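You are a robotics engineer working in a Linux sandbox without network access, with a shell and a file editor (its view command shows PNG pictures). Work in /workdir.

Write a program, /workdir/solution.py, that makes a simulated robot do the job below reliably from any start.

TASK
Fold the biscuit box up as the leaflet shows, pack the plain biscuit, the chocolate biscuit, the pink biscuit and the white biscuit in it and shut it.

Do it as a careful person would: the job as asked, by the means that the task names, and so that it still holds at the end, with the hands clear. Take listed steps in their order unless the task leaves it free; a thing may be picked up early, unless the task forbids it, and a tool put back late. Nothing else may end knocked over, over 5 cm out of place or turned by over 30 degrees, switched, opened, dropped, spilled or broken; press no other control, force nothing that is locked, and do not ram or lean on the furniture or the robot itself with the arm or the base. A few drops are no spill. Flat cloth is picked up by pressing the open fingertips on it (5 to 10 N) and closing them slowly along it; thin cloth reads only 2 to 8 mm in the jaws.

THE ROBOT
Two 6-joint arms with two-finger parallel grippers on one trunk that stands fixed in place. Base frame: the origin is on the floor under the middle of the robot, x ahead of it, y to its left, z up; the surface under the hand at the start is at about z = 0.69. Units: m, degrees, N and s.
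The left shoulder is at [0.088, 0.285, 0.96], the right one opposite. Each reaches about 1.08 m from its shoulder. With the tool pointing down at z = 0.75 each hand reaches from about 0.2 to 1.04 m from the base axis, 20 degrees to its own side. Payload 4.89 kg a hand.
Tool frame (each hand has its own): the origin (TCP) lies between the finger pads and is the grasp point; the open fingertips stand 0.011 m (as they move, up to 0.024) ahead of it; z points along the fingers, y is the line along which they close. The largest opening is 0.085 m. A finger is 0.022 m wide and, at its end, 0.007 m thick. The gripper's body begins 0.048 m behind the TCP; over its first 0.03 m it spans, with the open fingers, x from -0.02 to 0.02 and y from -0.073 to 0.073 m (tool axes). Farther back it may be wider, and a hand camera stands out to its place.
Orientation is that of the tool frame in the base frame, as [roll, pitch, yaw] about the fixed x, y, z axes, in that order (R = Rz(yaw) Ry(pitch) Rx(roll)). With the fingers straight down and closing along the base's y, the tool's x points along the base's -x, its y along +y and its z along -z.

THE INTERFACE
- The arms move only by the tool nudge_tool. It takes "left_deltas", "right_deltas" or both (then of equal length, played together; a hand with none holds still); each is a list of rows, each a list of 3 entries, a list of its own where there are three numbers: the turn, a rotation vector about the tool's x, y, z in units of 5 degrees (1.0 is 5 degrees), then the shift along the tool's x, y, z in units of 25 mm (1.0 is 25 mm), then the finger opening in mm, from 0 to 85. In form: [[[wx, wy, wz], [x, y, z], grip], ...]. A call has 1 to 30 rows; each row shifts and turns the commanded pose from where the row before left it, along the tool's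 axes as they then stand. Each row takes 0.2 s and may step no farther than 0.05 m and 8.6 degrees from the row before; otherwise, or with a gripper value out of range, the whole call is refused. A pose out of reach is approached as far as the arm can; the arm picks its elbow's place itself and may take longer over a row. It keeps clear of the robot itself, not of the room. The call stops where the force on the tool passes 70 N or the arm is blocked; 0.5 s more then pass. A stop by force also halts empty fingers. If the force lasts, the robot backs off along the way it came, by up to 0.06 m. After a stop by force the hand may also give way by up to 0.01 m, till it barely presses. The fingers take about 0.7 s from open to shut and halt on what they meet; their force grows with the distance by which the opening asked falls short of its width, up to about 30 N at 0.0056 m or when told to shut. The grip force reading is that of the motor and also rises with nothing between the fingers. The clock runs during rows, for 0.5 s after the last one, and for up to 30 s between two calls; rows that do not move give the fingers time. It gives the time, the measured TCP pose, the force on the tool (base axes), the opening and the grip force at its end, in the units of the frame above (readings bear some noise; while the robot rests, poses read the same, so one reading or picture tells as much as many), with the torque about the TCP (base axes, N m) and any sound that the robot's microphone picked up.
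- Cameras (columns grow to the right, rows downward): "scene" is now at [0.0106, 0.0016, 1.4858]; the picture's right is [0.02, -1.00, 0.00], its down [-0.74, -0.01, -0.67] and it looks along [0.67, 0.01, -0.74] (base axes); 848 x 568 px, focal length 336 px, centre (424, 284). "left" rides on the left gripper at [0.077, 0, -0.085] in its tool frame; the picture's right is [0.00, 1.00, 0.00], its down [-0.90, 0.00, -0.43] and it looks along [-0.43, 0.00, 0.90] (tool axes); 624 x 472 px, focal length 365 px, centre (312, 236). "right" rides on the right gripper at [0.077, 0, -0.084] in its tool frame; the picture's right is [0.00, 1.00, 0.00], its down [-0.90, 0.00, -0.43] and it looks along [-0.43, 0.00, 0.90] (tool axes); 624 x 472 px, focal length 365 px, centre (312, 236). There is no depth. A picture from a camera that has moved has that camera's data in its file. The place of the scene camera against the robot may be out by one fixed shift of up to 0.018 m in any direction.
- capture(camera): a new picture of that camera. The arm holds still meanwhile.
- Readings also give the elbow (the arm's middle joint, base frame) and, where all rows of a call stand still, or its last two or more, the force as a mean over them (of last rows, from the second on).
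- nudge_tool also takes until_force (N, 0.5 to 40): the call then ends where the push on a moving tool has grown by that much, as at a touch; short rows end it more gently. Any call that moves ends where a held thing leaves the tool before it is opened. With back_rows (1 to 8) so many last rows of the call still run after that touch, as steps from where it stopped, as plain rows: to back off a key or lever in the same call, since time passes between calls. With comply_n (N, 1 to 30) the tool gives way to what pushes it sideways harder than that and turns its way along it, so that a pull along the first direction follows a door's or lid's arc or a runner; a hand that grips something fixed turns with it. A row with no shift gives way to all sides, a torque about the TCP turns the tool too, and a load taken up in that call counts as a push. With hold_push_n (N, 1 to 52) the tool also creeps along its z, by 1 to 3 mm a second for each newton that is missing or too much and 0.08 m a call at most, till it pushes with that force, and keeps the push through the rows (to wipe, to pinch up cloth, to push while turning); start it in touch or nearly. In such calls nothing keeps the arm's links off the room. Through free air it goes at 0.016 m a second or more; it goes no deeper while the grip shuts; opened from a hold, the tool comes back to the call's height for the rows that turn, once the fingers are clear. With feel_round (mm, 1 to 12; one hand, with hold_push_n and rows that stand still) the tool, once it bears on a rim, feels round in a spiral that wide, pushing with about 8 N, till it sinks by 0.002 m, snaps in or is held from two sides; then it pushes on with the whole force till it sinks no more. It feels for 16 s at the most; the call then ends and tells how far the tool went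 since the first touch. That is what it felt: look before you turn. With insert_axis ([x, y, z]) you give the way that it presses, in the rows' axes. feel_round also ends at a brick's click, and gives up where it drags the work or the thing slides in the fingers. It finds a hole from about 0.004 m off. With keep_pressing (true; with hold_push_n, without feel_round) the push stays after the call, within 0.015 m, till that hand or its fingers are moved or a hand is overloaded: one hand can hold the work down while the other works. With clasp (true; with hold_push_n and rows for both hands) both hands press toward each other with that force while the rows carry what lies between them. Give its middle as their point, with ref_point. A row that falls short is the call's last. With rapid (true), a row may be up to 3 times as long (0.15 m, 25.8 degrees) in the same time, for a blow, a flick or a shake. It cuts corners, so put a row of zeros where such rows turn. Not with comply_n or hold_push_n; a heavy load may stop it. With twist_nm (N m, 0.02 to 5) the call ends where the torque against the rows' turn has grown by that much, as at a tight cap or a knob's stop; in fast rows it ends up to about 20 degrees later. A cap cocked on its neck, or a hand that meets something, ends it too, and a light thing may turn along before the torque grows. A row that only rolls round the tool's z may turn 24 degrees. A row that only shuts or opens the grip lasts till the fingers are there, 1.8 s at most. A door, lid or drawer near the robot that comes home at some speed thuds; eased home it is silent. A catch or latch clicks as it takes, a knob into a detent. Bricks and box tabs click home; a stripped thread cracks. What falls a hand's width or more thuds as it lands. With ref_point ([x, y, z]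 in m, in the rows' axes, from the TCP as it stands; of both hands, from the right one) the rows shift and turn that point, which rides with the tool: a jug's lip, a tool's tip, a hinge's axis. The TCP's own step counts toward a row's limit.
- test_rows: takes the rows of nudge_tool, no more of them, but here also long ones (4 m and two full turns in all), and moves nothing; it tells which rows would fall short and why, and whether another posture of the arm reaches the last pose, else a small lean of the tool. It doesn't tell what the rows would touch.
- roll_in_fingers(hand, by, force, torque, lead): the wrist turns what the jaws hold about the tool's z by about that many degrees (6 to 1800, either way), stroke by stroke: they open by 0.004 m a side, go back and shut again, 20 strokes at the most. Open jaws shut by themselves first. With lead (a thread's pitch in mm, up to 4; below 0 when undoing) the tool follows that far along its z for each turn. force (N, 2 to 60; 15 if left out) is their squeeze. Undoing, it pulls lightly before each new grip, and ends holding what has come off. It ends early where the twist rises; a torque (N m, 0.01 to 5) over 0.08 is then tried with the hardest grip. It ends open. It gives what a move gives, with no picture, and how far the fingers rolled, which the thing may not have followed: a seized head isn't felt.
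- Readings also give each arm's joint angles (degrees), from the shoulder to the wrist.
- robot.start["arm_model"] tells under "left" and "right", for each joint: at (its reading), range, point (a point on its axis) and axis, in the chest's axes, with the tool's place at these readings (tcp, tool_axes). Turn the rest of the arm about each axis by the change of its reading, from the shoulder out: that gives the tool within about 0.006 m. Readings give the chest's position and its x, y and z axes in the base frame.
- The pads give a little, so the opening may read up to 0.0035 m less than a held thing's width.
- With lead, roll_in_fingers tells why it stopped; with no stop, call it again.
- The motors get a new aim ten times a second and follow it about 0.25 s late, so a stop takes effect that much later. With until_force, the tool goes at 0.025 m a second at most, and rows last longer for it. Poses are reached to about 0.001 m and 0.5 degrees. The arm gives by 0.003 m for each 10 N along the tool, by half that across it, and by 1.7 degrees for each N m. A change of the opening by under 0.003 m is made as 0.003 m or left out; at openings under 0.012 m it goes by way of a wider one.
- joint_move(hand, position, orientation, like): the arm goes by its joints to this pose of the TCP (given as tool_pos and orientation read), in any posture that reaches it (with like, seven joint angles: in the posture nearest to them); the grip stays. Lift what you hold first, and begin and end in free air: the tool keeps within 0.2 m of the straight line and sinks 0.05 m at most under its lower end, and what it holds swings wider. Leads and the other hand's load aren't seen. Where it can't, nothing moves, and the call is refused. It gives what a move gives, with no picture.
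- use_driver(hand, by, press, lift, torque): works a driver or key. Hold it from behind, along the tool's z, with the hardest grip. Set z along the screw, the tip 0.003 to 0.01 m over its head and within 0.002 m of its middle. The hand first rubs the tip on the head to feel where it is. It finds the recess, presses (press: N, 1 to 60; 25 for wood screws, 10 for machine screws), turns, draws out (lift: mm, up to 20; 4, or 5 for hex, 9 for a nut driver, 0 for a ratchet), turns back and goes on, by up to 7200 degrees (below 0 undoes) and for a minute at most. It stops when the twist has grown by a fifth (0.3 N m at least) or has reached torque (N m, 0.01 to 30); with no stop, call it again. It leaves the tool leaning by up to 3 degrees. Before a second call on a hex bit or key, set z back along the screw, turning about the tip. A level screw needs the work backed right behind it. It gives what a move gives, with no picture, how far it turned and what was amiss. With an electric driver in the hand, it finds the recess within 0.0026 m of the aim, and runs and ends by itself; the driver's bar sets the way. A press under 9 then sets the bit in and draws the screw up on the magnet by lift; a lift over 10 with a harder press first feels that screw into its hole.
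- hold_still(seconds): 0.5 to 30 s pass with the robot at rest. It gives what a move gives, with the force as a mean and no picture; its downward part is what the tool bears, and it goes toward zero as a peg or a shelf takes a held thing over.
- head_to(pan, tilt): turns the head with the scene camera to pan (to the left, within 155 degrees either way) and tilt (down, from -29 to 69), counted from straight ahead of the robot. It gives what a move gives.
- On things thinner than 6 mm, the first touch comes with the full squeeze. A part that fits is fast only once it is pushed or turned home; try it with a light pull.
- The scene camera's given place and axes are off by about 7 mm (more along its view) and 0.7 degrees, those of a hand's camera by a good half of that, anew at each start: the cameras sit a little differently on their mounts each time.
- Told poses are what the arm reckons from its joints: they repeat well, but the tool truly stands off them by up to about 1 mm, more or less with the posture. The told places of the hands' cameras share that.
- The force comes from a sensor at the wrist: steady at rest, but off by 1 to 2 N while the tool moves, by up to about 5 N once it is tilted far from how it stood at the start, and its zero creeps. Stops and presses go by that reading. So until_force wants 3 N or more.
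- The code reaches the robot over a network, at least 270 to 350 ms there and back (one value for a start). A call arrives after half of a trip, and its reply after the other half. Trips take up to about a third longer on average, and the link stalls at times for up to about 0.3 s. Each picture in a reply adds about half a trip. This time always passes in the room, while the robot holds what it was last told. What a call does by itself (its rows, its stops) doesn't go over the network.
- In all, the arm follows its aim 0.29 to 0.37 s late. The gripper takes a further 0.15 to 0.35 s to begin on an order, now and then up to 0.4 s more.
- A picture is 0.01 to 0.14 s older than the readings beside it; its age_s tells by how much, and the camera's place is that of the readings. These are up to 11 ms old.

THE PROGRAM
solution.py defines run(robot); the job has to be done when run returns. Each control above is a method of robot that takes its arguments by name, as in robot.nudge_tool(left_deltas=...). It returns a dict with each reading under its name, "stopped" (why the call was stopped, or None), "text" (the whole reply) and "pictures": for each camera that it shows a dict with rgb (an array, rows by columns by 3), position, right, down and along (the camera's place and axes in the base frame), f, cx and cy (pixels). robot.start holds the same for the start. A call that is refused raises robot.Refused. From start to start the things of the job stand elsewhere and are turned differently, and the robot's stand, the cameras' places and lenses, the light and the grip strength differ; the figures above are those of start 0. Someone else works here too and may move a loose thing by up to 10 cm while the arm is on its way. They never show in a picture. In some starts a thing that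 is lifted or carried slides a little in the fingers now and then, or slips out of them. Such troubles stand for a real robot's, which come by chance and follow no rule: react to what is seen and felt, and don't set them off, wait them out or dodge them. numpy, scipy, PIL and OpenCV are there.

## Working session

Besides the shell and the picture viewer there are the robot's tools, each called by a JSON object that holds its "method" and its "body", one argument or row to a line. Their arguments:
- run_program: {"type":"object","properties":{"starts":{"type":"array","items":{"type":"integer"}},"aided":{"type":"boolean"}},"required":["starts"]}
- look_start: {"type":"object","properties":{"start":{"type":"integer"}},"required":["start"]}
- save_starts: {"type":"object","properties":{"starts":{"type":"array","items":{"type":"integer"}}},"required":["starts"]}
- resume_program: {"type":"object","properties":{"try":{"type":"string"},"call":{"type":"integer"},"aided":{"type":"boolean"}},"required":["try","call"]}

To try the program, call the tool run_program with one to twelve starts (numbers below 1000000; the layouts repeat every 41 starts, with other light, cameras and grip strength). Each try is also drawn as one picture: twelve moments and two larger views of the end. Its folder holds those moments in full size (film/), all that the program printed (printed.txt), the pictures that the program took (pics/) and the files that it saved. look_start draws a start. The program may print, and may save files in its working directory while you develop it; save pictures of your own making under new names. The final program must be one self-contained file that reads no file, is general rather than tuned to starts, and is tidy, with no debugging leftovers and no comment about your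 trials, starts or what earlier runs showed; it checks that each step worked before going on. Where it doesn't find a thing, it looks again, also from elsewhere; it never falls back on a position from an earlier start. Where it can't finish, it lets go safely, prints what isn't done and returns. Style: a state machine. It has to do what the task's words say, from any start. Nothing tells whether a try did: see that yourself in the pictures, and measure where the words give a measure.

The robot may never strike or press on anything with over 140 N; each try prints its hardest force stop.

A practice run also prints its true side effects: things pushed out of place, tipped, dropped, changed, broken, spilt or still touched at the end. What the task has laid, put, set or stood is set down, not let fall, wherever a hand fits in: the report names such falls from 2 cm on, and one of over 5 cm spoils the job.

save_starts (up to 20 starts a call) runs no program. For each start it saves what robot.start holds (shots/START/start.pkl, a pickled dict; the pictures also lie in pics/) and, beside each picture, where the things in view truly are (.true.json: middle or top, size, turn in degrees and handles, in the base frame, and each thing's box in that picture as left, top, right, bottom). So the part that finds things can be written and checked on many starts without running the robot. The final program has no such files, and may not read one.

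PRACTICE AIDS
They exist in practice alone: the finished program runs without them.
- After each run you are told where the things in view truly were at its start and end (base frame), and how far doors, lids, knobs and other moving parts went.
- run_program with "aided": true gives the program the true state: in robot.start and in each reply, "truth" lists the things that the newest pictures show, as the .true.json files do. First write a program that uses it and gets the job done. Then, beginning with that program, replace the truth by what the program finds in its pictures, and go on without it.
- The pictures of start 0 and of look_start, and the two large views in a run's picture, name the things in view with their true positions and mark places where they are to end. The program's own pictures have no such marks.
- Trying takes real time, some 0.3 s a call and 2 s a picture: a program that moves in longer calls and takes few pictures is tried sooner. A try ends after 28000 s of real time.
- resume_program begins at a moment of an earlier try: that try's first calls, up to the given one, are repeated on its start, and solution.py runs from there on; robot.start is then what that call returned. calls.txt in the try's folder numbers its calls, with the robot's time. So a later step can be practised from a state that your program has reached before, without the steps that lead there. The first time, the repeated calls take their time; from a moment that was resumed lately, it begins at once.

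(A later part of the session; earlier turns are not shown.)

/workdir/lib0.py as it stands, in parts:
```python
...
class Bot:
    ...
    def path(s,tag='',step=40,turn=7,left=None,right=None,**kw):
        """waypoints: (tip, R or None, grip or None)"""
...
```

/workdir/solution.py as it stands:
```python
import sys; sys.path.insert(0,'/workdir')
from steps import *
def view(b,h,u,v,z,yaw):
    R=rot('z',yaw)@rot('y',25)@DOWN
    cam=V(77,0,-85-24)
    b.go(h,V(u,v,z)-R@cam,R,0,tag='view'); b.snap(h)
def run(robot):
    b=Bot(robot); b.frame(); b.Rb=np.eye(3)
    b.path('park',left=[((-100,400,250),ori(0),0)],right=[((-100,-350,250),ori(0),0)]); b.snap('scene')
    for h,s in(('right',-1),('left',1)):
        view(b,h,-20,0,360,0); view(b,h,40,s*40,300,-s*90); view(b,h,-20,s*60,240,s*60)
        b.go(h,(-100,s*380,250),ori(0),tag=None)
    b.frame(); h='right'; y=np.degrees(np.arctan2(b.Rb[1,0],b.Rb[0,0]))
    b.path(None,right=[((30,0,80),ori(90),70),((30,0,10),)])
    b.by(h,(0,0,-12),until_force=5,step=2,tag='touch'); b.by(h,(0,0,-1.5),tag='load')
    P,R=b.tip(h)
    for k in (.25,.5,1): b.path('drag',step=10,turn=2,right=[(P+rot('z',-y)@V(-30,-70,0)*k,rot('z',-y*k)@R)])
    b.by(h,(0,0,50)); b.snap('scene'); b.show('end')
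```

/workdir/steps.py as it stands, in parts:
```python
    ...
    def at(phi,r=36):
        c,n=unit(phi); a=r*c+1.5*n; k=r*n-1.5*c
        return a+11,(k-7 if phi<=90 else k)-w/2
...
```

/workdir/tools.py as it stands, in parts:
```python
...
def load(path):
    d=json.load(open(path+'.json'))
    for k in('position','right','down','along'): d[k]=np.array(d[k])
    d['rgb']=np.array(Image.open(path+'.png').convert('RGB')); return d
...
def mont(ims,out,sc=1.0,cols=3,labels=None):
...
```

```bash
cd /workdir
cat > p1_base.py <<'E'
"""Fold a mailer box from its flat blank, pack four biscuits in it and shut it.

Lengths are in mm and angles in degrees. The world frame is the robot's base frame with z = 0 on
the counter. The box frame has its origin under the middle of the box's base, u from the front
wall towards the lid and v to the left of that.
"""
import re
from collections import namedtuple
from enum import Enum

import cv2
import numpy as np
from scipy.ndimage import gaussian_filter1d, map_coordinates
from scipy.optimize import least_squares
from scipy.spatial.transform import Rotation

COUNTER = np.array([0.0, 0.0, 690.0])
UP = np.array([0.0, 0.0, 1.0])


class Setback(Exception):
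    """A step has not worked; its state may be tried again."""


# ---------------------------------------------------------------------------- geometry

def vec(*parts):
    return np.array(parts, float)


def cos_sin(angle):
    return np.cos(np.radians(angle)), np.sin(np.radians(angle))


def level(heading):
    """The level unit vector with this heading."""
    return vec(*cos_sin(heading), 0)


def upright(angle):
    """The unit vector in the u-z plane that rises from +u by this angle."""
    c, s = cos_sin(angle)
    return vec(c, 0, s)


def turned(axis, angle):
    return Rotation.from_rotvec(np.radians(angle) * np.asarray(axis, float)).as_matrix()


def wrap(angle):
    return (angle + 180) % 360 - 180


def sweep(start, end, step):
    """Angles from start to end, both included, at most a step apart."""
    return np.linspace(start, end, int(np.ceil(abs(end - start) / step)) + 1)


class Place(namedtuple("Place", "x y heading")):
    """A frame that lies on the counter."""

    def to_world(self, points):
        return np.asarray(points, float) @ turned(UP, self.heading).T + (self.x, self.y, 0)

    def from_world(self, points):
        return (np.asarray(points, float) - (self.x, self.y, 0)) @ turned(UP, self.heading)

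    def apart(self, other):
        """Distance and turn between two places."""
        return np.hypot(self.x - other.x, self.y - other.y), abs(wrap(self.heading - other.heading))


WORLD = Place(0.0, 0.0, 0.0)


# ---------------------------------------------------------------------------- the box

CARD = 1.5                      # half the thickness of the card
HALF_LENGTH, HALF_WIDTH = 76.5, 86.5
WALL = 51.2                     # height of a wall from crease to crease
EAR_HINGE, EAR_FOOT = 73.2, 89.5
ROLLED_WALL = -73.0             # u of the middle of the finished front wall
LID_END, FLAP_END = 270.3, 312.6
WING_HINGE, WING = 82.0, 42.7
LEFT, RIGHT = 1, -1
NAME = {LEFT: "left", RIGHT: "right"}

# A panel folds up about the line through `hinge` that is square to the heading `out`.
Panel = namedtuple("Panel", "parent hinge out outline")


def mirrored(half):
    return half + [(u, -v) for u, v in reversed(half)]


def blank_panels():
    panels = {
        "base": Panel(None, (0, 0), 0, mirrored([(-76.5, 86.5), (76.5, 86.5)])),
        "front wall": Panel("base", (-76.5, 0), 180, mirrored([(-128.1, 88), (-76.5, 88)])),
        "wall top": Panel("front wall", (-128.1, 0), 180, mirrored([(-134.6, 84), (-128.1, 84)])),
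        "inner wall": Panel("wall top", (-134.6, 0), 180, mirrored(
            [(-183.2, 30), (-186, 31), (-186, 63), (-183.2, 65), (-183.2, 81), (-134.6, 84)])),
        "back wall": Panel("base", (76.5, 0), 0, mirrored([(76.5, 86.5), (127.8, 86.5)])),
        "lid": Panel("back wall", (127.8, 0), 0, mirrored([(127.8, 82.5), (LID_END, 82.5)])),
        "flap": Panel("lid", (LID_END, 0), 0, mirrored([(LID_END, 77), (FLAP_END, 65)])),
    }
    for side, name in NAME.items():
        def own(points):
            return [(u, side * v) for u, v in points]
        panels[f"{name} side"] = Panel("base", (0, side * HALF_WIDTH), side * 90, own(
            [(-74, 86.5), (-74, 137.5), (73, 137.5), (73, 86.5)]))
        panels[f"{name} front ear"] = Panel(f"{name} side", (-74, 0), 180, own(
            [(-74, 89.5), (-133, 89.5), (-133, 125.5), (-113.3, 135.5), (-74, 135.5)]))
        panels[f"{name} back ear"] = Panel(f"{name} side", (73, 0), 0, own(
            [(73, 89.5), (131.6, 89.5), (131.6, 125.5), (111.8, 135.5), (73, 135.5)]))
        panels[f"{name} wing"] = Panel("lid", (0, side * WING_HINGE), side * 90, own(
            [(134, 82), (135.5, 90), (141.4, 100.2), (158, 113), (180.6, 124.7), (246.7, 124.7), (263.5, 82)]))
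    return panels


PANELS = blank_panels()
FLAT = {name: 0.0 for name in PANELS}


def panel_frames(angles):
    """For each panel, the turn and shift that take it from the flat blank to its folded place."""
    frames = {}
    for name, panel in PANELS.items():
        turn, shift = frames.get(panel.parent, (np.eye(3), np.zeros(3)))
        hinge = vec(*panel.hinge, CARD)
        fold = turned(level(panel.out - 90), angles[name])
        frames[name] = turn @ fold, turn @ (hinge - fold @ hinge) + shift
    return frames


def folded(points, owners, angles):
    """Points of the flat blank, each on the panel named in `owners`, where folding takes them."""
    result = np.empty_like(points)
    for name, (turn, shift) in panel_frames(angles).items():
        own = owners == name
        result[own] = points[own] @ turn.T + shift
    return result


def rim_samples(spacing=4.0):
    """Points along the outline of every panel, with the outline's direction and the panel's name."""
    points, directions, owners = [], [], []
    for name, panel in PANELS.items():
        corners = np.c_[panel.outline, np.full(len(panel.outline), CARD)]
        for a, b in zip(corners, np.roll(corners, -1, 0)):
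            length = np.linalg.norm(b - a)
            for along in np.arange(3, length - 2.5, spacing):
                points.append(a + (b - a) * along / length)
                directions.append((b - a) / length)
                owners.append(name)
    return np.array(points), np.array(directions), np.array(owners)


def face_samples(spacing=18.0):
    """Points well inside the panels, and the panel of each."""
    points, owners = [], []
    for name, panel in PANELS.items():
        outline = np.float32(panel.outline)
        low, high = outline.min(0) + 7, outline.max(0) - 7
        for u in sweep(low[0], high[0], spacing):
            for v in sweep(low[1], high[1], spacing):
                if cv2.pointPolygonTest(outline, (float(u), float(v)), True) > 5:
                    points.append((u, v, CARD))
                    owners.append(name)
    return np.array(points), np.array(owners)


RIM, RIM_DIRECTION, RIM_OWNER = rim_samples()
FACE, FACE_OWNER = face_samples()


def solids(angles):
    """Each panel's two faces as polygons in the box frame."""
    return {name: [np.c_[PANELS[name].outline, np.full(len(PANELS[name].outline), z)] @ turn.T + shift
                   for z in (0, 2 * CARD)]
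            for name, (turn, shift) in panel_frames(angles).items()}


# ---------------------------------------------------------------------------- the hands

FINGER_HALF_WIDTH, FINGER_THICKNESS = 11.0, 7.0
POINTING_DOWN = np.diag([-1.0, 1.0, -1.0])

# A waypoint; what is left out stays as it is. `at` is the point midway between the fingertips and
# `yaw` the heading of the hand's side that is away from its camera. With `lean` the fingertips
# are ahead of the wrist along that heading, with `roll` to the left of it.
To = namedtuple("To", "at yaw lean roll grip", defaults=(None,) * 5)


def attitude(yaw, lean, roll):
    return Rotation.from_euler("ZYX", [yaw, -lean, roll], degrees=True).as_matrix() @ POINTING_DOWN


def tips_ahead(opening):
    """How far the fingertips stand ahead of the TCP at this opening."""
    return 24 - 57 * (0.995 - np.sqrt(1 - (opening / 114 - 0.1) ** 2))


class Hand:
    """One arm, moved through waypoints in the frame that its rig works in."""

    def __init__(self, rig, side):
        self.rig, self.side, self.name = rig, side, NAME[side]
        self.pressing = False
        self.aim = vec(0, 0, 0, 0, 0, 0, min(85, round(self.width)))
        self.aim = self.measured()

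    @property
    def width(self):
        return self.rig.readings[f"{self.name}_width"] * 1000

    @property
    def force(self):
        return np.array(self.rig.readings[f"{self.name}_wrist_force"]) @ turned(UP, self.rig.frame.heading)

    @property
    def tip(self):
        return self.rig.frame.from_world(self.aim[:3])

    @property
    def true_tip(self):
        return self.rig.frame.from_world(self.measured()[:3])

    @property
    def axis(self):
        """The way that the fingers point."""
        return attitude(self.aim[3] - self.rig.frame.heading, *self.aim[4:6])[:, 2]

    def measured(self):
        readings = self.rig.readings
        turn = Rotation.from_euler("xyz", readings[f"{self.name}_orientation"], degrees=True).as_matrix()
        yaw, pitch, roll = Rotation.from_matrix(turn @ POINTING_DOWN).as_euler("ZYX", degrees=True)
        tip = np.array(readings[f"{self.name}_tool_pos"]) * 1000 - COUNTER + turn[:, 2] * tips_ahead(self.aim[6])
        return np.r_[tip, self.aim[3] + wrap(yaw - self.aim[3]), -pitch, roll, self.aim[6]]

    def plan(self, waypoints, frame, step, turn):
        """The aims, one for each row, that lead through the waypoints."""
        aims = [self.aim]
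        for to in waypoints:
            goal = aims[-1].copy()
            if to.at is not None:
                goal[:3] = frame.to_world(to.at)
            yaw = None if to.yaw is None else to.yaw + frame.heading
            for index, value in enumerate((yaw, to.lean, to.roll, to.grip), 3):
                if value is not None:
                    goal[index] = value
            change = goal - aims[-1]
            count = max(np.linalg.norm(change[:3]) / step, np.linalg.norm(change[3:6]) / turn, 1)
            aims += list(np.linspace(aims[-1], goal, int(np.ceil(count - 1e-6)) + 1)[1:])
        return aims[1:]

    def rows(self, aims):
        def pose(aim):
            turn = attitude(*aim[3:6])
            return aim[:3] - turn[:, 2] * tips_ahead(aim[6]), turn

        rows, (position, turn) = [], pose(self.aim)
        for aim in aims:
            new_position, new_turn = pose(aim)
            spin = Rotation.from_matrix(turn.T @ new_turn).as_rotvec(degrees=True)
            rows.append([list(spin / 5), list(turn.T @ (new_position - position) / 25), float(aim[6])])
            position, turn = new_position, new_turn
        return rows

    def move(self, *waypoints, step=35, turn=7, frame=None, **options):
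        """Go through the waypoints. Returns whether a touch asked for by until_force ended the move."""
        self.pressing = False
        other = self.rig.hands[-self.side]
        aims = self.plan(waypoints, frame or self.rig.frame, step, turn)
        interruptions = 0
        while aims:
            batch = aims[:30]
            reply = self.rig.call("nudge_tool", **{f"{self.name}_deltas": self.rows(batch)}, **options)
            if not other.pressing:
                other.aim = other.measured()
            stop, short = reply["stopped"], "out of reach" in reply["text"]
            if not stop and not short:
                self.aim, aims = batch[-1], aims[30:]
                continue
            row = re.search(r"row (\d+)", stop or "")
            done = int(row.group(1)) if row else len(batch)
            self.aim = batch[min(done, len(batch)) - 1]
            self.aim = self.measured()
            if short:
                raise Setback(f"the {self.name} hand cannot reach a pose")
            if "as much as was asked" in stop:
                return True
            interruptions += 1
            if "held thing" not in stop or interruptions > 8:
                raise Setback(f"the {self.name} hand was {stop}")
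            rest = [To(aim[:3], *aim[3:]) for aim in aims[max(done - 1, 0):]]
            aims = self.plan(rest, WORLD, step, turn)
        return False

    def shift(self, by, **options):
        return self.move(To(self.tip + by), **options)

    def travel(self, *waypoints, **options):
        """A move through free air, with what is left of the arm's error taken out at its end."""
        self.move(*waypoints, **options)
        goal, reached = self.aim, self.measured()
        if np.linalg.norm(goal[:3] - reached[:3]) > 1.5:
            self.aim = reached
            self.move(To(goal[:3], *goal[3:]), frame=WORLD)

    def over(self, at, yaw, lean=0, roll=0, grip=0, height=100, frame=None):
        """Rise to a safe height, cross to above a point and come down to it."""
        frame = frame or self.rig.frame
        here = frame.from_world(self.aim[:3])
        height = max(height, at[2])
        self.travel(To((here[0], here[1], max(height, here[2]))),
                    To((at[0], at[1], height), yaw, lean, roll, grip), To(at), frame=frame)

    def dwell(self, seconds):
        """Keep the pose, and the push that goes with it."""
        self.move(*[To()] * round(seconds / 0.2))

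    def set_grip(self, opening):
        self.move(To(grip=opening), To(), To(), To())

    def press(self, force):
        """Press straight down, and go on pressing while the other hand works."""
        axis = attitude(*self.aim[3:6]).T @ -UP
        reply = self.rig.call("nudge_tool", **{f"{self.name}_deltas": self.rows([self.aim] * 6)},
                              hold_push_n=force, keep_pressing=True, insert_axis=list(axis))
        self.aim, self.pressing = self.measured(), True
        if reply["stopped"] or self.force[2] < force / 2:
            raise Setback(f"the {self.name} hand has not come to bear on the box")

    def let_go(self, opening=None, distance=70):
        """Open the fingers if asked to, and draw the hand back along them."""
        if opening is not None:
            self.set_grip(opening)
        self.shift(-self.axis * distance, step=15)
        self.aim = self.measured()


class Rig:
    """The robot: its newest readings, its two hands, and the frame that they work in."""

    def __init__(self, robot):
        self.robot, self.readings, self.frame = robot, robot.start, WORLD
        self.hands = {side: Hand(self, side) for side in NAME}

    def call(self, control, **arguments):
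        try:
            reply = getattr(self.robot, control)(**arguments)
        except self.robot.Refused as refusal:
            raise Setback(f"the robot refused a call: {refusal}") from refusal
        if "left_tool_pos" in reply:
            self.readings = reply
        return reply

    def capture(self, camera):
        return self.call("capture", camera=camera)["pictures"][camera]
E
cat > p2_sight.py <<'E'


# ---------------------------------------------------------------------------- sight

CARD_TINT = 0.16                # how much yellower than the counter the card is
DARK = 55                       # what is darker than this is taken for the robot's own gripper
MOUNT_DOUBT = {"scene": vec(9, 9, 14, 0.7, 0.7, 0.7), "left": vec(4, 4, 5, 0.4, 0.4, 0.4),
               "right": vec(4, 4, 5, 0.4, 0.4, 0.4)}


class Camera:
    """What has been learned about a camera: its mount's error and the tint it gives the counter."""

    def __init__(self, name):
        self.name, self.mount, self.counter_tint = name, np.zeros(6), None


class Picture:
    def __init__(self, shot, camera):
        self.camera, self.focus, self.centre = camera, shot["f"], vec(shot["cx"], shot["cy"]) - 0.5
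        self.told_origin = np.array(shot["position"]) * 1000 - COUNTER
        self.told_axes = np.column_stack([shot["right"], shot["down"], shot["along"]])
        self.rgb = np.asarray(shot["rgb"], np.float32)[..., :3] + 1
        smooth = cv2.GaussianBlur(self.rgb, (0, 0), 1.0)
        self.light = smooth.mean(2)
        tint = np.log(smooth[..., :2].mean(2) / smooth[..., 2])
        if camera.counter_tint is None:
            camera.counter_tint = self.find_counter_tint(tint)
        self.tint = tint - camera.counter_tint
        self.yellow = self.rgb[..., :2].mean(2) - np.exp(camera.counter_tint) * self.rgb[..., 2]

    def find_counter_tint(self, tint):
        """The commonest tint on the work top that has the card's tint beside it."""
        spots = np.stack(np.meshgrid(np.arange(550, 950, 4), np.arange(-500, 200, 4), [0]), -1).reshape(-1, 3)
        pixels = self.project(spots)
        values = self.sample(tint, pixels)[self.sample(self.light, pixels, 0) > DARK]
        counts, bounds = np.histogram(values, np.arange(-0.4, 0.7, 0.005))
        counts, gap = gaussian_filter1d(counts.astype(float), 3), round(CARD_TINT / 0.005)
        return bounds[np.argmax(counts[:-gap] ** 2 * counts[gap:])] + 0.0025

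    def viewpoint(self, mount=None):
        mount = self.camera.mount if mount is None else mount
        return (self.told_origin + self.told_axes @ mount[:3],
                self.told_axes @ Rotation.from_rotvec(mount[3:], degrees=True).as_matrix())

    def project(self, points, mount=None):
        origin, axes = self.viewpoint(mount)
        seen = (points - origin) @ axes
        return self.centre + self.focus * seen[..., :2] / np.maximum(seen[..., 2:], 10)

    @staticmethod
    def sample(image, pixels, outside=np.nan):
        return map_coordinates(image, [pixels[..., 1], pixels[..., 0]], order=1, cval=outside)

    def from_above(self, xs, ys, z, frame=WORLD):
        """The picture laid onto a level plane: rows go with xs and columns with ys."""
        grid = np.stack(np.meshgrid(xs, ys, [z], indexing="ij"), -1)[:, :, 0]
        pixels = np.float32(self.project(frame.to_world(grid)))
        return cv2.remap(self.rgb, pixels[..., 0], pixels[..., 1], cv2.INTER_LINEAR)

    def cardness(self):
        """+1 where card shows, -1 where something else does, 0 where the gripper hides it."""
        card = (self.tint > CARD_TINT * 0.6) & (self.tint < CARD_TINT * 2.8)
        return np.where(self.light < DARK, 0, np.where(card, 1, -1)).astype(np.float32)

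    def outline_of(self, place, angles, mount=None):
        """The mask of the pixels that the box would cover."""
        mask = np.zeros(self.light.shape, np.uint8)
        for faces in solids(angles).values():
            lower, upper = (np.int32(np.round(self.project(place.to_world(face), mount) * 16)) for face in faces)
            walls = np.stack([lower, np.roll(lower, 1, 0), np.roll(upper, 1, 0), upper], 1)
            for polygon in (lower, upper, *walls):
                cv2.fillPoly(mask, [polygon], 1, shift=4)
        return mask


Matches = namedtuple("Matches", "points owners pixels normals expected")


def match_outline(picture, place, angles, span, mount=None):
    """Pair points of the box's silhouette with the card's edge, found within `span` pixels of them."""
    def pixels_of(points):
        return picture.project(place.to_world(folded(points, RIM_OWNER, angles)), mount)

    middle = pixels_of(RIM)
    along = pixels_of(RIM + RIM_DIRECTION) - middle
    normals = along[:, ::-1] * (1, -1) / (np.linalg.norm(along, axis=1, keepdims=True) + 1e-9)
    mask = picture.outline_of(place, angles, mount).astype(np.float32)
    normals *= np.sign(picture.sample(mask, middle - 5 * normals, 0)
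                       - picture.sample(mask, middle + 5 * normals, 0))[:, None]
    outer_face = np.sign(((pixels_of(RIM + UP) - middle) * normals).sum(1))
    points = RIM + UP * CARD * outer_face[:, None]
    pixels = pixels_of(points)

    def probe(image, offsets, outside=np.nan):
        return picture.sample(image, pixels[:, None] + normals[:, None] * np.reshape(offsets, (-1, 1)), outside)

    offsets = np.arange(-span - 4, span + 4.1, 0.5)
    usable = (probe(mask, [2, 4, 7]) < 0.5).all(1) & (probe(mask, [-2, -4]) > 0.5).all(1)
    usable &= (probe(picture.light, [-5, -3, 3, 5], 0) > DARK).all(1)
    drop = -gaussian_filter1d(np.nan_to_num(probe(picture.yellow, offsets)), 2.5, order=1)
    best, rows = drop[:, 7:-7].argmax(1) + 7, np.arange(len(points))
    before, peak, after = (drop[rows, best + k] for k in (-1, 0, 1))
    offset = offsets[best] + np.clip(0.25 * (before - after) / (before - 2 * peak + after - 1e-9), -0.5, 0.5)
    pixels = pixels + normals * offset[:, None]
    inner, outer = probe(picture.tint, [-3.5, 3.5]).T
    found = usable & (inner > CARD_TINT * 0.6) & (outer < CARD_TINT * 0.7) & (inner - outer > CARD_TINT * 0.35)
    found &= (probe(picture.light, [-4, 4], 0) > DARK).all(1)
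    return Matches(points[found], RIM_OWNER[found], pixels[found], normals[found], usable.sum())


Fit = namedtuple("Fit", "place angles mount support share doubt")


def fit_box(pictures, place, angles, loose=(), calibrate=False, place_doubt=(30, 30, 10), spans=(16, 8, 4, 3)):
    """Fit the box's place, the angles of the `loose` panels and, if asked, the camera's mount."""
    camera = pictures[0].camera
    start = np.r_[place, [angles[name] for name in loose], np.zeros(6 * calibrate)]
    doubt = np.r_[place_doubt, np.full(len(loose), 4.0), MOUNT_DOUBT[camera.name][:6 * calibrate]]

    def unpack(x):
        return Place(*x[:3]), {**angles, **dict(zip(loose, x[3:]))}, x[-6:] if calibrate else camera.mount

    def errors(x):
        place, angles, mount = unpack(x)
        return np.concatenate(
            [((picture.project(place.to_world(folded(m.points, m.owners, angles)), mount) - m.pixels)
              * m.normals).sum(1) for picture, m in zip(pictures, matches)])

    def costs(x):
        misses = errors(x)
        return np.r_[0.5 * misses / np.sqrt(1 + (misses / tolerance) ** 2), (x - start) / doubt]

    x = start.copy()
    for span in spans:
        matches = [match_outline(picture, *unpack(x)[:2], span, unpack(x)[2]) for picture in pictures]
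        tolerance = span / 2.5
        solution = least_squares(costs, x, x_scale=doubt, max_nfev=10)
        x = solution.x
    support = int((np.abs(errors(x)) < 1.5).sum())
    spread = np.sqrt(np.diag(np.linalg.inv(solution.jac.T @ solution.jac)))
    return Fit(*unpack(x), support, support / max(1, sum(m.expected for m in matches)),
               max(spread[0], spread[1], spread[2] * 2))


def trusted(fit):
    return fit.support >= 35 and fit.share >= 0.55 and fit.doubt < 2.0


def search_box(picture, angles, around, reach, turn):
    """The place within `reach` and `turn` of a given one where the box best covers the card in view."""
    inside = folded(FACE, FACE_OWNER, angles)
    footprint = np.ones((140, 100), np.uint8)
    corner = vec(-280, -250)
    for faces in solids(angles).values():
        cv2.fillPoly(footprint, [np.int32(np.round((faces[0][:, :2] - corner)[:, ::-1] / 5))], 0)
    distance = cv2.distanceTransform(footprint, cv2.DIST_L2, 3) * 5
    ring = np.argwhere((distance > 10) & (distance < 26))[::6] * 5 + corner
    probes = np.r_[inside[::2], np.c_[ring, np.zeros(len(ring))]]
    weights = np.r_[np.full(len(inside[::2]), 1 / len(inside[::2])), np.full(len(ring), -1 / len(ring))]
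    cardness = np.pad(picture.cardness(), 1)
    limit = np.array(cardness.shape[::-1]) - 1

    def best_near(centre, reach, turn, step, turn_step):
        offsets = sweep(-reach, reach, step)
        spots = np.stack(np.meshgrid(centre.x + offsets, centre.y + offsets, [0]), -1).reshape(-1, 3)
        results = []
        for heading in centre.heading + sweep(-turn, turn, turn_step):
            pixels = picture.project(spots[:, None] + probes @ turned(UP, heading).T)
            columns, rows = np.moveaxis(np.clip(np.int32(pixels + 1.5), 0, limit), -1, 0)
            scores = cardness[rows, columns] @ weights
            results.append((scores.max(), Place(*spots[scores.argmax(), :2], heading)))
        return max(results)[1]

    return best_near(best_near(around, reach, turn, 16, 6), 16, 6, 4, 1.5)


class Worktop:
    """The counter as the head camera sees it: its front edge and the outlines of what stands on it."""
    CELL = 4.0
    XS, YS = np.arange(300, 1200, CELL), np.arange(-900, 500, CELL)

    def __init__(self, picture, blank):
        plan = cv2.GaussianBlur(np.log(picture.from_above(self.XS, self.YS, 0) + 20), (0, 0), 1.0)
        along_x, along_y = (np.abs(np.gradient(plan, axis=axis)).max(2) for axis in (0, 1))
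        own = np.zeros(along_x.shape, np.uint8)
        for faces in solids(FLAT).values():
            cv2.fillPoly(own, [self.cells(blank.to_world(faces[0]))[:, ::-1].copy()], 1)
        free = cv2.dilate(own, np.ones((7, 7), np.uint8)) == 0
        self.edge = self.find_front_edge(along_x * free, blank)
        grid = np.stack(np.meshgrid(self.XS, self.YS, [0], indexing="ij"), -1)[:, :, 0]
        lines = (np.hypot(along_x, along_y) > 0.035) & free & (self.depth(grid) > 16)
        _, labels, stats, _ = cv2.connectedComponentsWithStats(np.uint8(lines))
        things = lines & (stats[labels, cv2.CC_STAT_AREA] > 25)
        self.room = cv2.distanceTransform(np.uint8(~things), cv2.DIST_L2, 5) * self.CELL

    def cells(self, points):
        cells = np.int32(np.round((points[..., :2] - (self.XS[0], self.YS[0])) / self.CELL))
        return np.clip(cells, 0, (len(self.XS) - 1, len(self.YS) - 1))

    def find_front_edge(self, steps, blank):
        """A frame on the farthest long straight line that runs across in front of the blank."""
        across = np.arange(-420, 420, self.CELL)
        depths = np.arange(-320, -60, 2.0)
        grid = np.stack(np.meshgrid(depths, across, [0], indexing="ij"), -1)[:, :, 0]
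        strengths = {}
        for heading in sweep(-12, 12, 0.5):
            rows, columns = np.moveaxis(self.cells(Place(blank.x, blank.y, heading).to_world(grid)), -1, 0)
            strengths[heading] = np.minimum(steps[rows, columns], 0.04).mean(1)
        heading = max(strengths, key=lambda h: np.sum(np.diff(strengths[h]) ** 2))
        strength = strengths[heading]
        strong = np.flatnonzero(strength > (strength.max() + np.median(strength)) / 2)
        origin = Place(blank.x, blank.y, heading).to_world((depths[strong[-1]] - 4, 0, 0))
        return Place(*origin[:2], heading)

    def depth(self, points):
        """How far behind the front edge these points lie."""
        return self.edge.from_world(points)[..., 0]

    def best_place(self, wish, turn, zones, reaches):
        """The place near `wish` that keeps the zones (box frame) free and the box on the counter.

        `reaches` lists (side, point of the box frame, least and greatest distance from that arm's base).
        """
        zone = np.array([(u, v, 0) for u0, u1, v0, v1 in zones
                         for u in sweep(u0, u1, 12) for v in sweep(v0, v1, 12)])
        base = np.array([(u, v, 0) for u in (-HALF_LENGTH, HALF_LENGTH) for v in (-HALF_WIDTH, HALF_WIDTH)])
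        spots = np.stack(np.meshgrid(wish.x + sweep(-80, 160, 8), wish.y + sweep(-240, 120, 8), [0]), -1)
        spots = spots.reshape(-1, 1, 3)
        options = []
        for heading in wish.heading + sweep(-turn, turn, 5):
            spin = turned(UP, heading).T
            room = self.room[tuple(np.moveaxis(self.cells(spots + zone @ spin), -1, 0))]
            cost = np.hypot(spots[:, 0, 0] - wish.x, spots[:, 0, 1] - wish.y) + 3 * abs(heading - wish.heading)
            cost += 30 * np.maximum(0, 9 - room).sum(1) + 3 * np.maximum(0, 25 - room.min(1))
            margin = self.depth(spots + base @ spin).min(1)
            cost += 30 * np.maximum(0, 18 - margin) + 2 * np.maximum(0, 40 - margin)
            for side, point, least, most in reaches:
                distance = np.linalg.norm(spots[:, 0] + vec(*point, 0) @ spin - (60, side * 420, 0), axis=1)
                cost += 12 * (np.maximum(0, distance - most) + np.maximum(0, least - distance))
            options.append((cost.min(), Place(*spots[cost.argmin(), 0, :2], heading)))
        return min(options)[1]
E
cat > w/t1.py <<'E'
import sys,time; sys.path.insert(0,'/workdir')
exec(open('p1_base.py').read()+open('p2_sight.py').read())
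from tools import load,mont,json
from PIL import Image
np.set_printoptions(suppress=True,precision=1,linewidth=160)
Z1=[(-150,150,-185,180),(130,320,-135,135),(-225,-130,-95,95)]
R1=[(LEFT,(120,118),0,910),(LEFT,(0,58),0,905),(LEFT,(25,86),0,900),(RIGHT,(-287,0),320,900)]
Z2=[(-115,130,-100,100),(130,280,-175,175),(270,360,-90,90)]
R2=[(LEFT,(-29,36),0,905),(LEFT,(0,0),0,905),(LEFT,(42,-62),0,900),(RIGHT,(232,-160),380,900),(RIGHT,(232,160),0,890)]
ims=[]
for s in range(int(sys.argv[1]),int(sys.argv[2])):
    T=json.load(open(f'shots/{s}/pics/000_scene.true.json')); T=T if isinstance(T,list) else T['things']; b=[t for t in T if t['name']=='biscuit box'][0]
    t0=time.time(); p=Picture(load(f'shots/{s}/pics/000_scene'),Camera('scene'))
    pl=search_box(p,FLAT,Place(680,-130,0),260,180); f=fit_box([p],pl,FLAT,calibrate=True,spans=(6,4,3,3)); p.camera.mount=f.mount; t1=time.time()
    w=Worktop(p,f.place); a=w.best_place(Place(640,-160,-5),20,Z1,R1); c=w.best_place(Place(630,-100,-90),15,Z2,R2)
    print(s,np.array(f.place)-[b['centre'][0]*1000,b['centre'][1]*1000,b['yaw']+90],f.support,round(f.share,2),'edge',np.array(w.edge).round(),'from',np.array(f.place).round(),np.array(a),np.array(c),round(t1-t0,1),round(time.time()-t1,1))
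    im=p.from_above(w.XS,w.YS,0).clip(0,255).astype(np.uint8).copy(); im[w.room==0]=(255,0,0)
    for pl,Z,col in((a,Z1,(0,0,255)),(c,Z2,(0,160,0))):
        for u0,u1,v0,v1 in Z: cv2.polylines(im,[w.cells(pl.to_world([(u0,v0,0),(u0,v1,0),(u1,v1,0),(u1,v0,0)]))[:,::-1].copy()],True,col)
    cv2.polylines(im,[w.cells(w.edge.to_world([(0,-500,0),(0,500,0)]))[:,::-1].copy()],False,(255,255,0))
    ims.append(np.ascontiguousarray(im[::-1,::-1][:,40:]))
mont(ims,'w/a.png',1,5,[str(i) for i in range(int(sys.argv[1]),40)])
E
python3 w/t1.py 20 40
```

```text
20 [-0.7  5.1  0.3] 325 1.0 edge [ 404. -119.    0.] from [ 566. -119.  -18.] [ 624. -192.   -5.] [ 630. -132.  -90.] 2.2 1.4
21 [-7.8 -1.7  0.3] 248 1.0 edge [497. -82.   0.] from [683. -82. -28.] [ 616. -128.    0.] [630. -68. -90.] 2.0 1.4
22 [  1.4 -10.9  -0.8] 306 1.0 edge [ 456. -227.    0.] from [ 688. -227.    3.] [ 560. -256.  -20.] [ 630. -204.  -90.] 2.0 1.5
23 [7.9 2.5 0.8] 296 1.0 edge [ 461. -221.    0.] from [ 669. -221.    1.] [ 592. -240.    0.] [ 622. -196.  -90.] 2.0 1.4
24 [ 2.1 -1.5  0. ] 306 1.0 edge [500. -92.   0.] from [674. -92. -18.] [ 616. -144.   -5.] [ 630. -100.  -90.] 2.1 1.4
25 [-2.4 -8.9 -0.3] 324 1.0 edge [ 453. -154.    0.] from [ 685. -154.  -28.] [ 640. -192.  -10.] [ 606. -132.  -90.] 2.1 1.5
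26 [14.5 -3.8 -0.3] 324 1.0 edge [ 517. -223.    0.] from [ 699. -223.  -17.] [ 632. -264.   -5.] [ 646. -204.  -90.] 1.9 1.4
27 [-4.1  2.2  0.4] 325 1.0 edge [ 450. -169.    0.] from [ 648. -169.  -21.] [ 640. -208.   -5.] [ 630. -140.  -90.] 2.0 1.5
28 [ 9.7 -2.  -0.1] 324 1.0 edge [ 462. -212.    0.] from [ 620. -212.  -11.] [ 656. -232.   -5.] [ 606. -172.  -90.] 2.0 1.5
29 [ -2.6 -17.6  -1.1] 320 0.98 edge [ 396. -177.    0.] from [ 566. -177.  -10.] [ 616. -224.   -5.] [ 630. -164.  -90.] 2.2 1.5
30 [ 3.6  0.9 -0.2] 325 1.0 edge [ 510. -221.    0.] from [ 742. -221.  -13.] [ 632. -264.   -5.] [ 638. -204.  -90.] 2.0 1.4
31 [4.  7.4 0.3] 323 1.0 edge [ 554. -135.    0.] from [ 718. -135.  -15.] [ 648. -176.    0.] [ 678.  -92. -105.] 2.1 1.4
32 [-5.6  5.   0.3] 322 1.0 edge [ 541. -245.    0.] from [ 749. -245.  -11.] [ 640. -288.    0.] [ 670. -228.  -90.] 2.0 1.4
33 [12.   1.3 -0.4] 253 0.97 edge [517. -50.   0.] from [755. -50. -34.] [ 640. -152.    5.] [646. -68. -90.] 1.8 1.3
34 [5.1 9.8 0.1] 319 0.99 edge [ 508. -166.    0.] from [ 680. -166.    0.] [ 632. -208.    5.] [ 638. -148.  -90.] 1.8 1.4
35 [-1.3 -8.4 -0. ] 324 1.0 edge [ 401. -236.    0.] from [ 619. -236.   -2.] [ 600. -280.  -10.] [ 630. -220.  -90.] 1.9 1.4
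36 [-1.3  5.7 -0.7] 294 1.0 edge [ 546. -153.    0.] from [ 720. -153.  -18.] [ 656. -240.   10.] [ 678. -132. -100.] 1.9 1.3
37 [ 6.9 14.8  0.6] 271 1.0 edge [414. -37.   0.] from [630. -37.  -8.] [560. -64.   0.] [606. -44. -90.] 1.8 1.2
38 [10.1  5.4  0.6] 324 1.0 edge [ 461. -144.    0.] from [ 657. -144.   -2.] [ 616. -200.   -5.] [ 630. -124.  -90.] 1.7 1.3
39 [ 5.7 -9.3 -0. ] 322 1.0 edge [ 457. -245.    0.] from [ 619. -245.  -11.] [ 600. -272.  -10.] [ 630. -228.  -90.] 2.0 1.4
```

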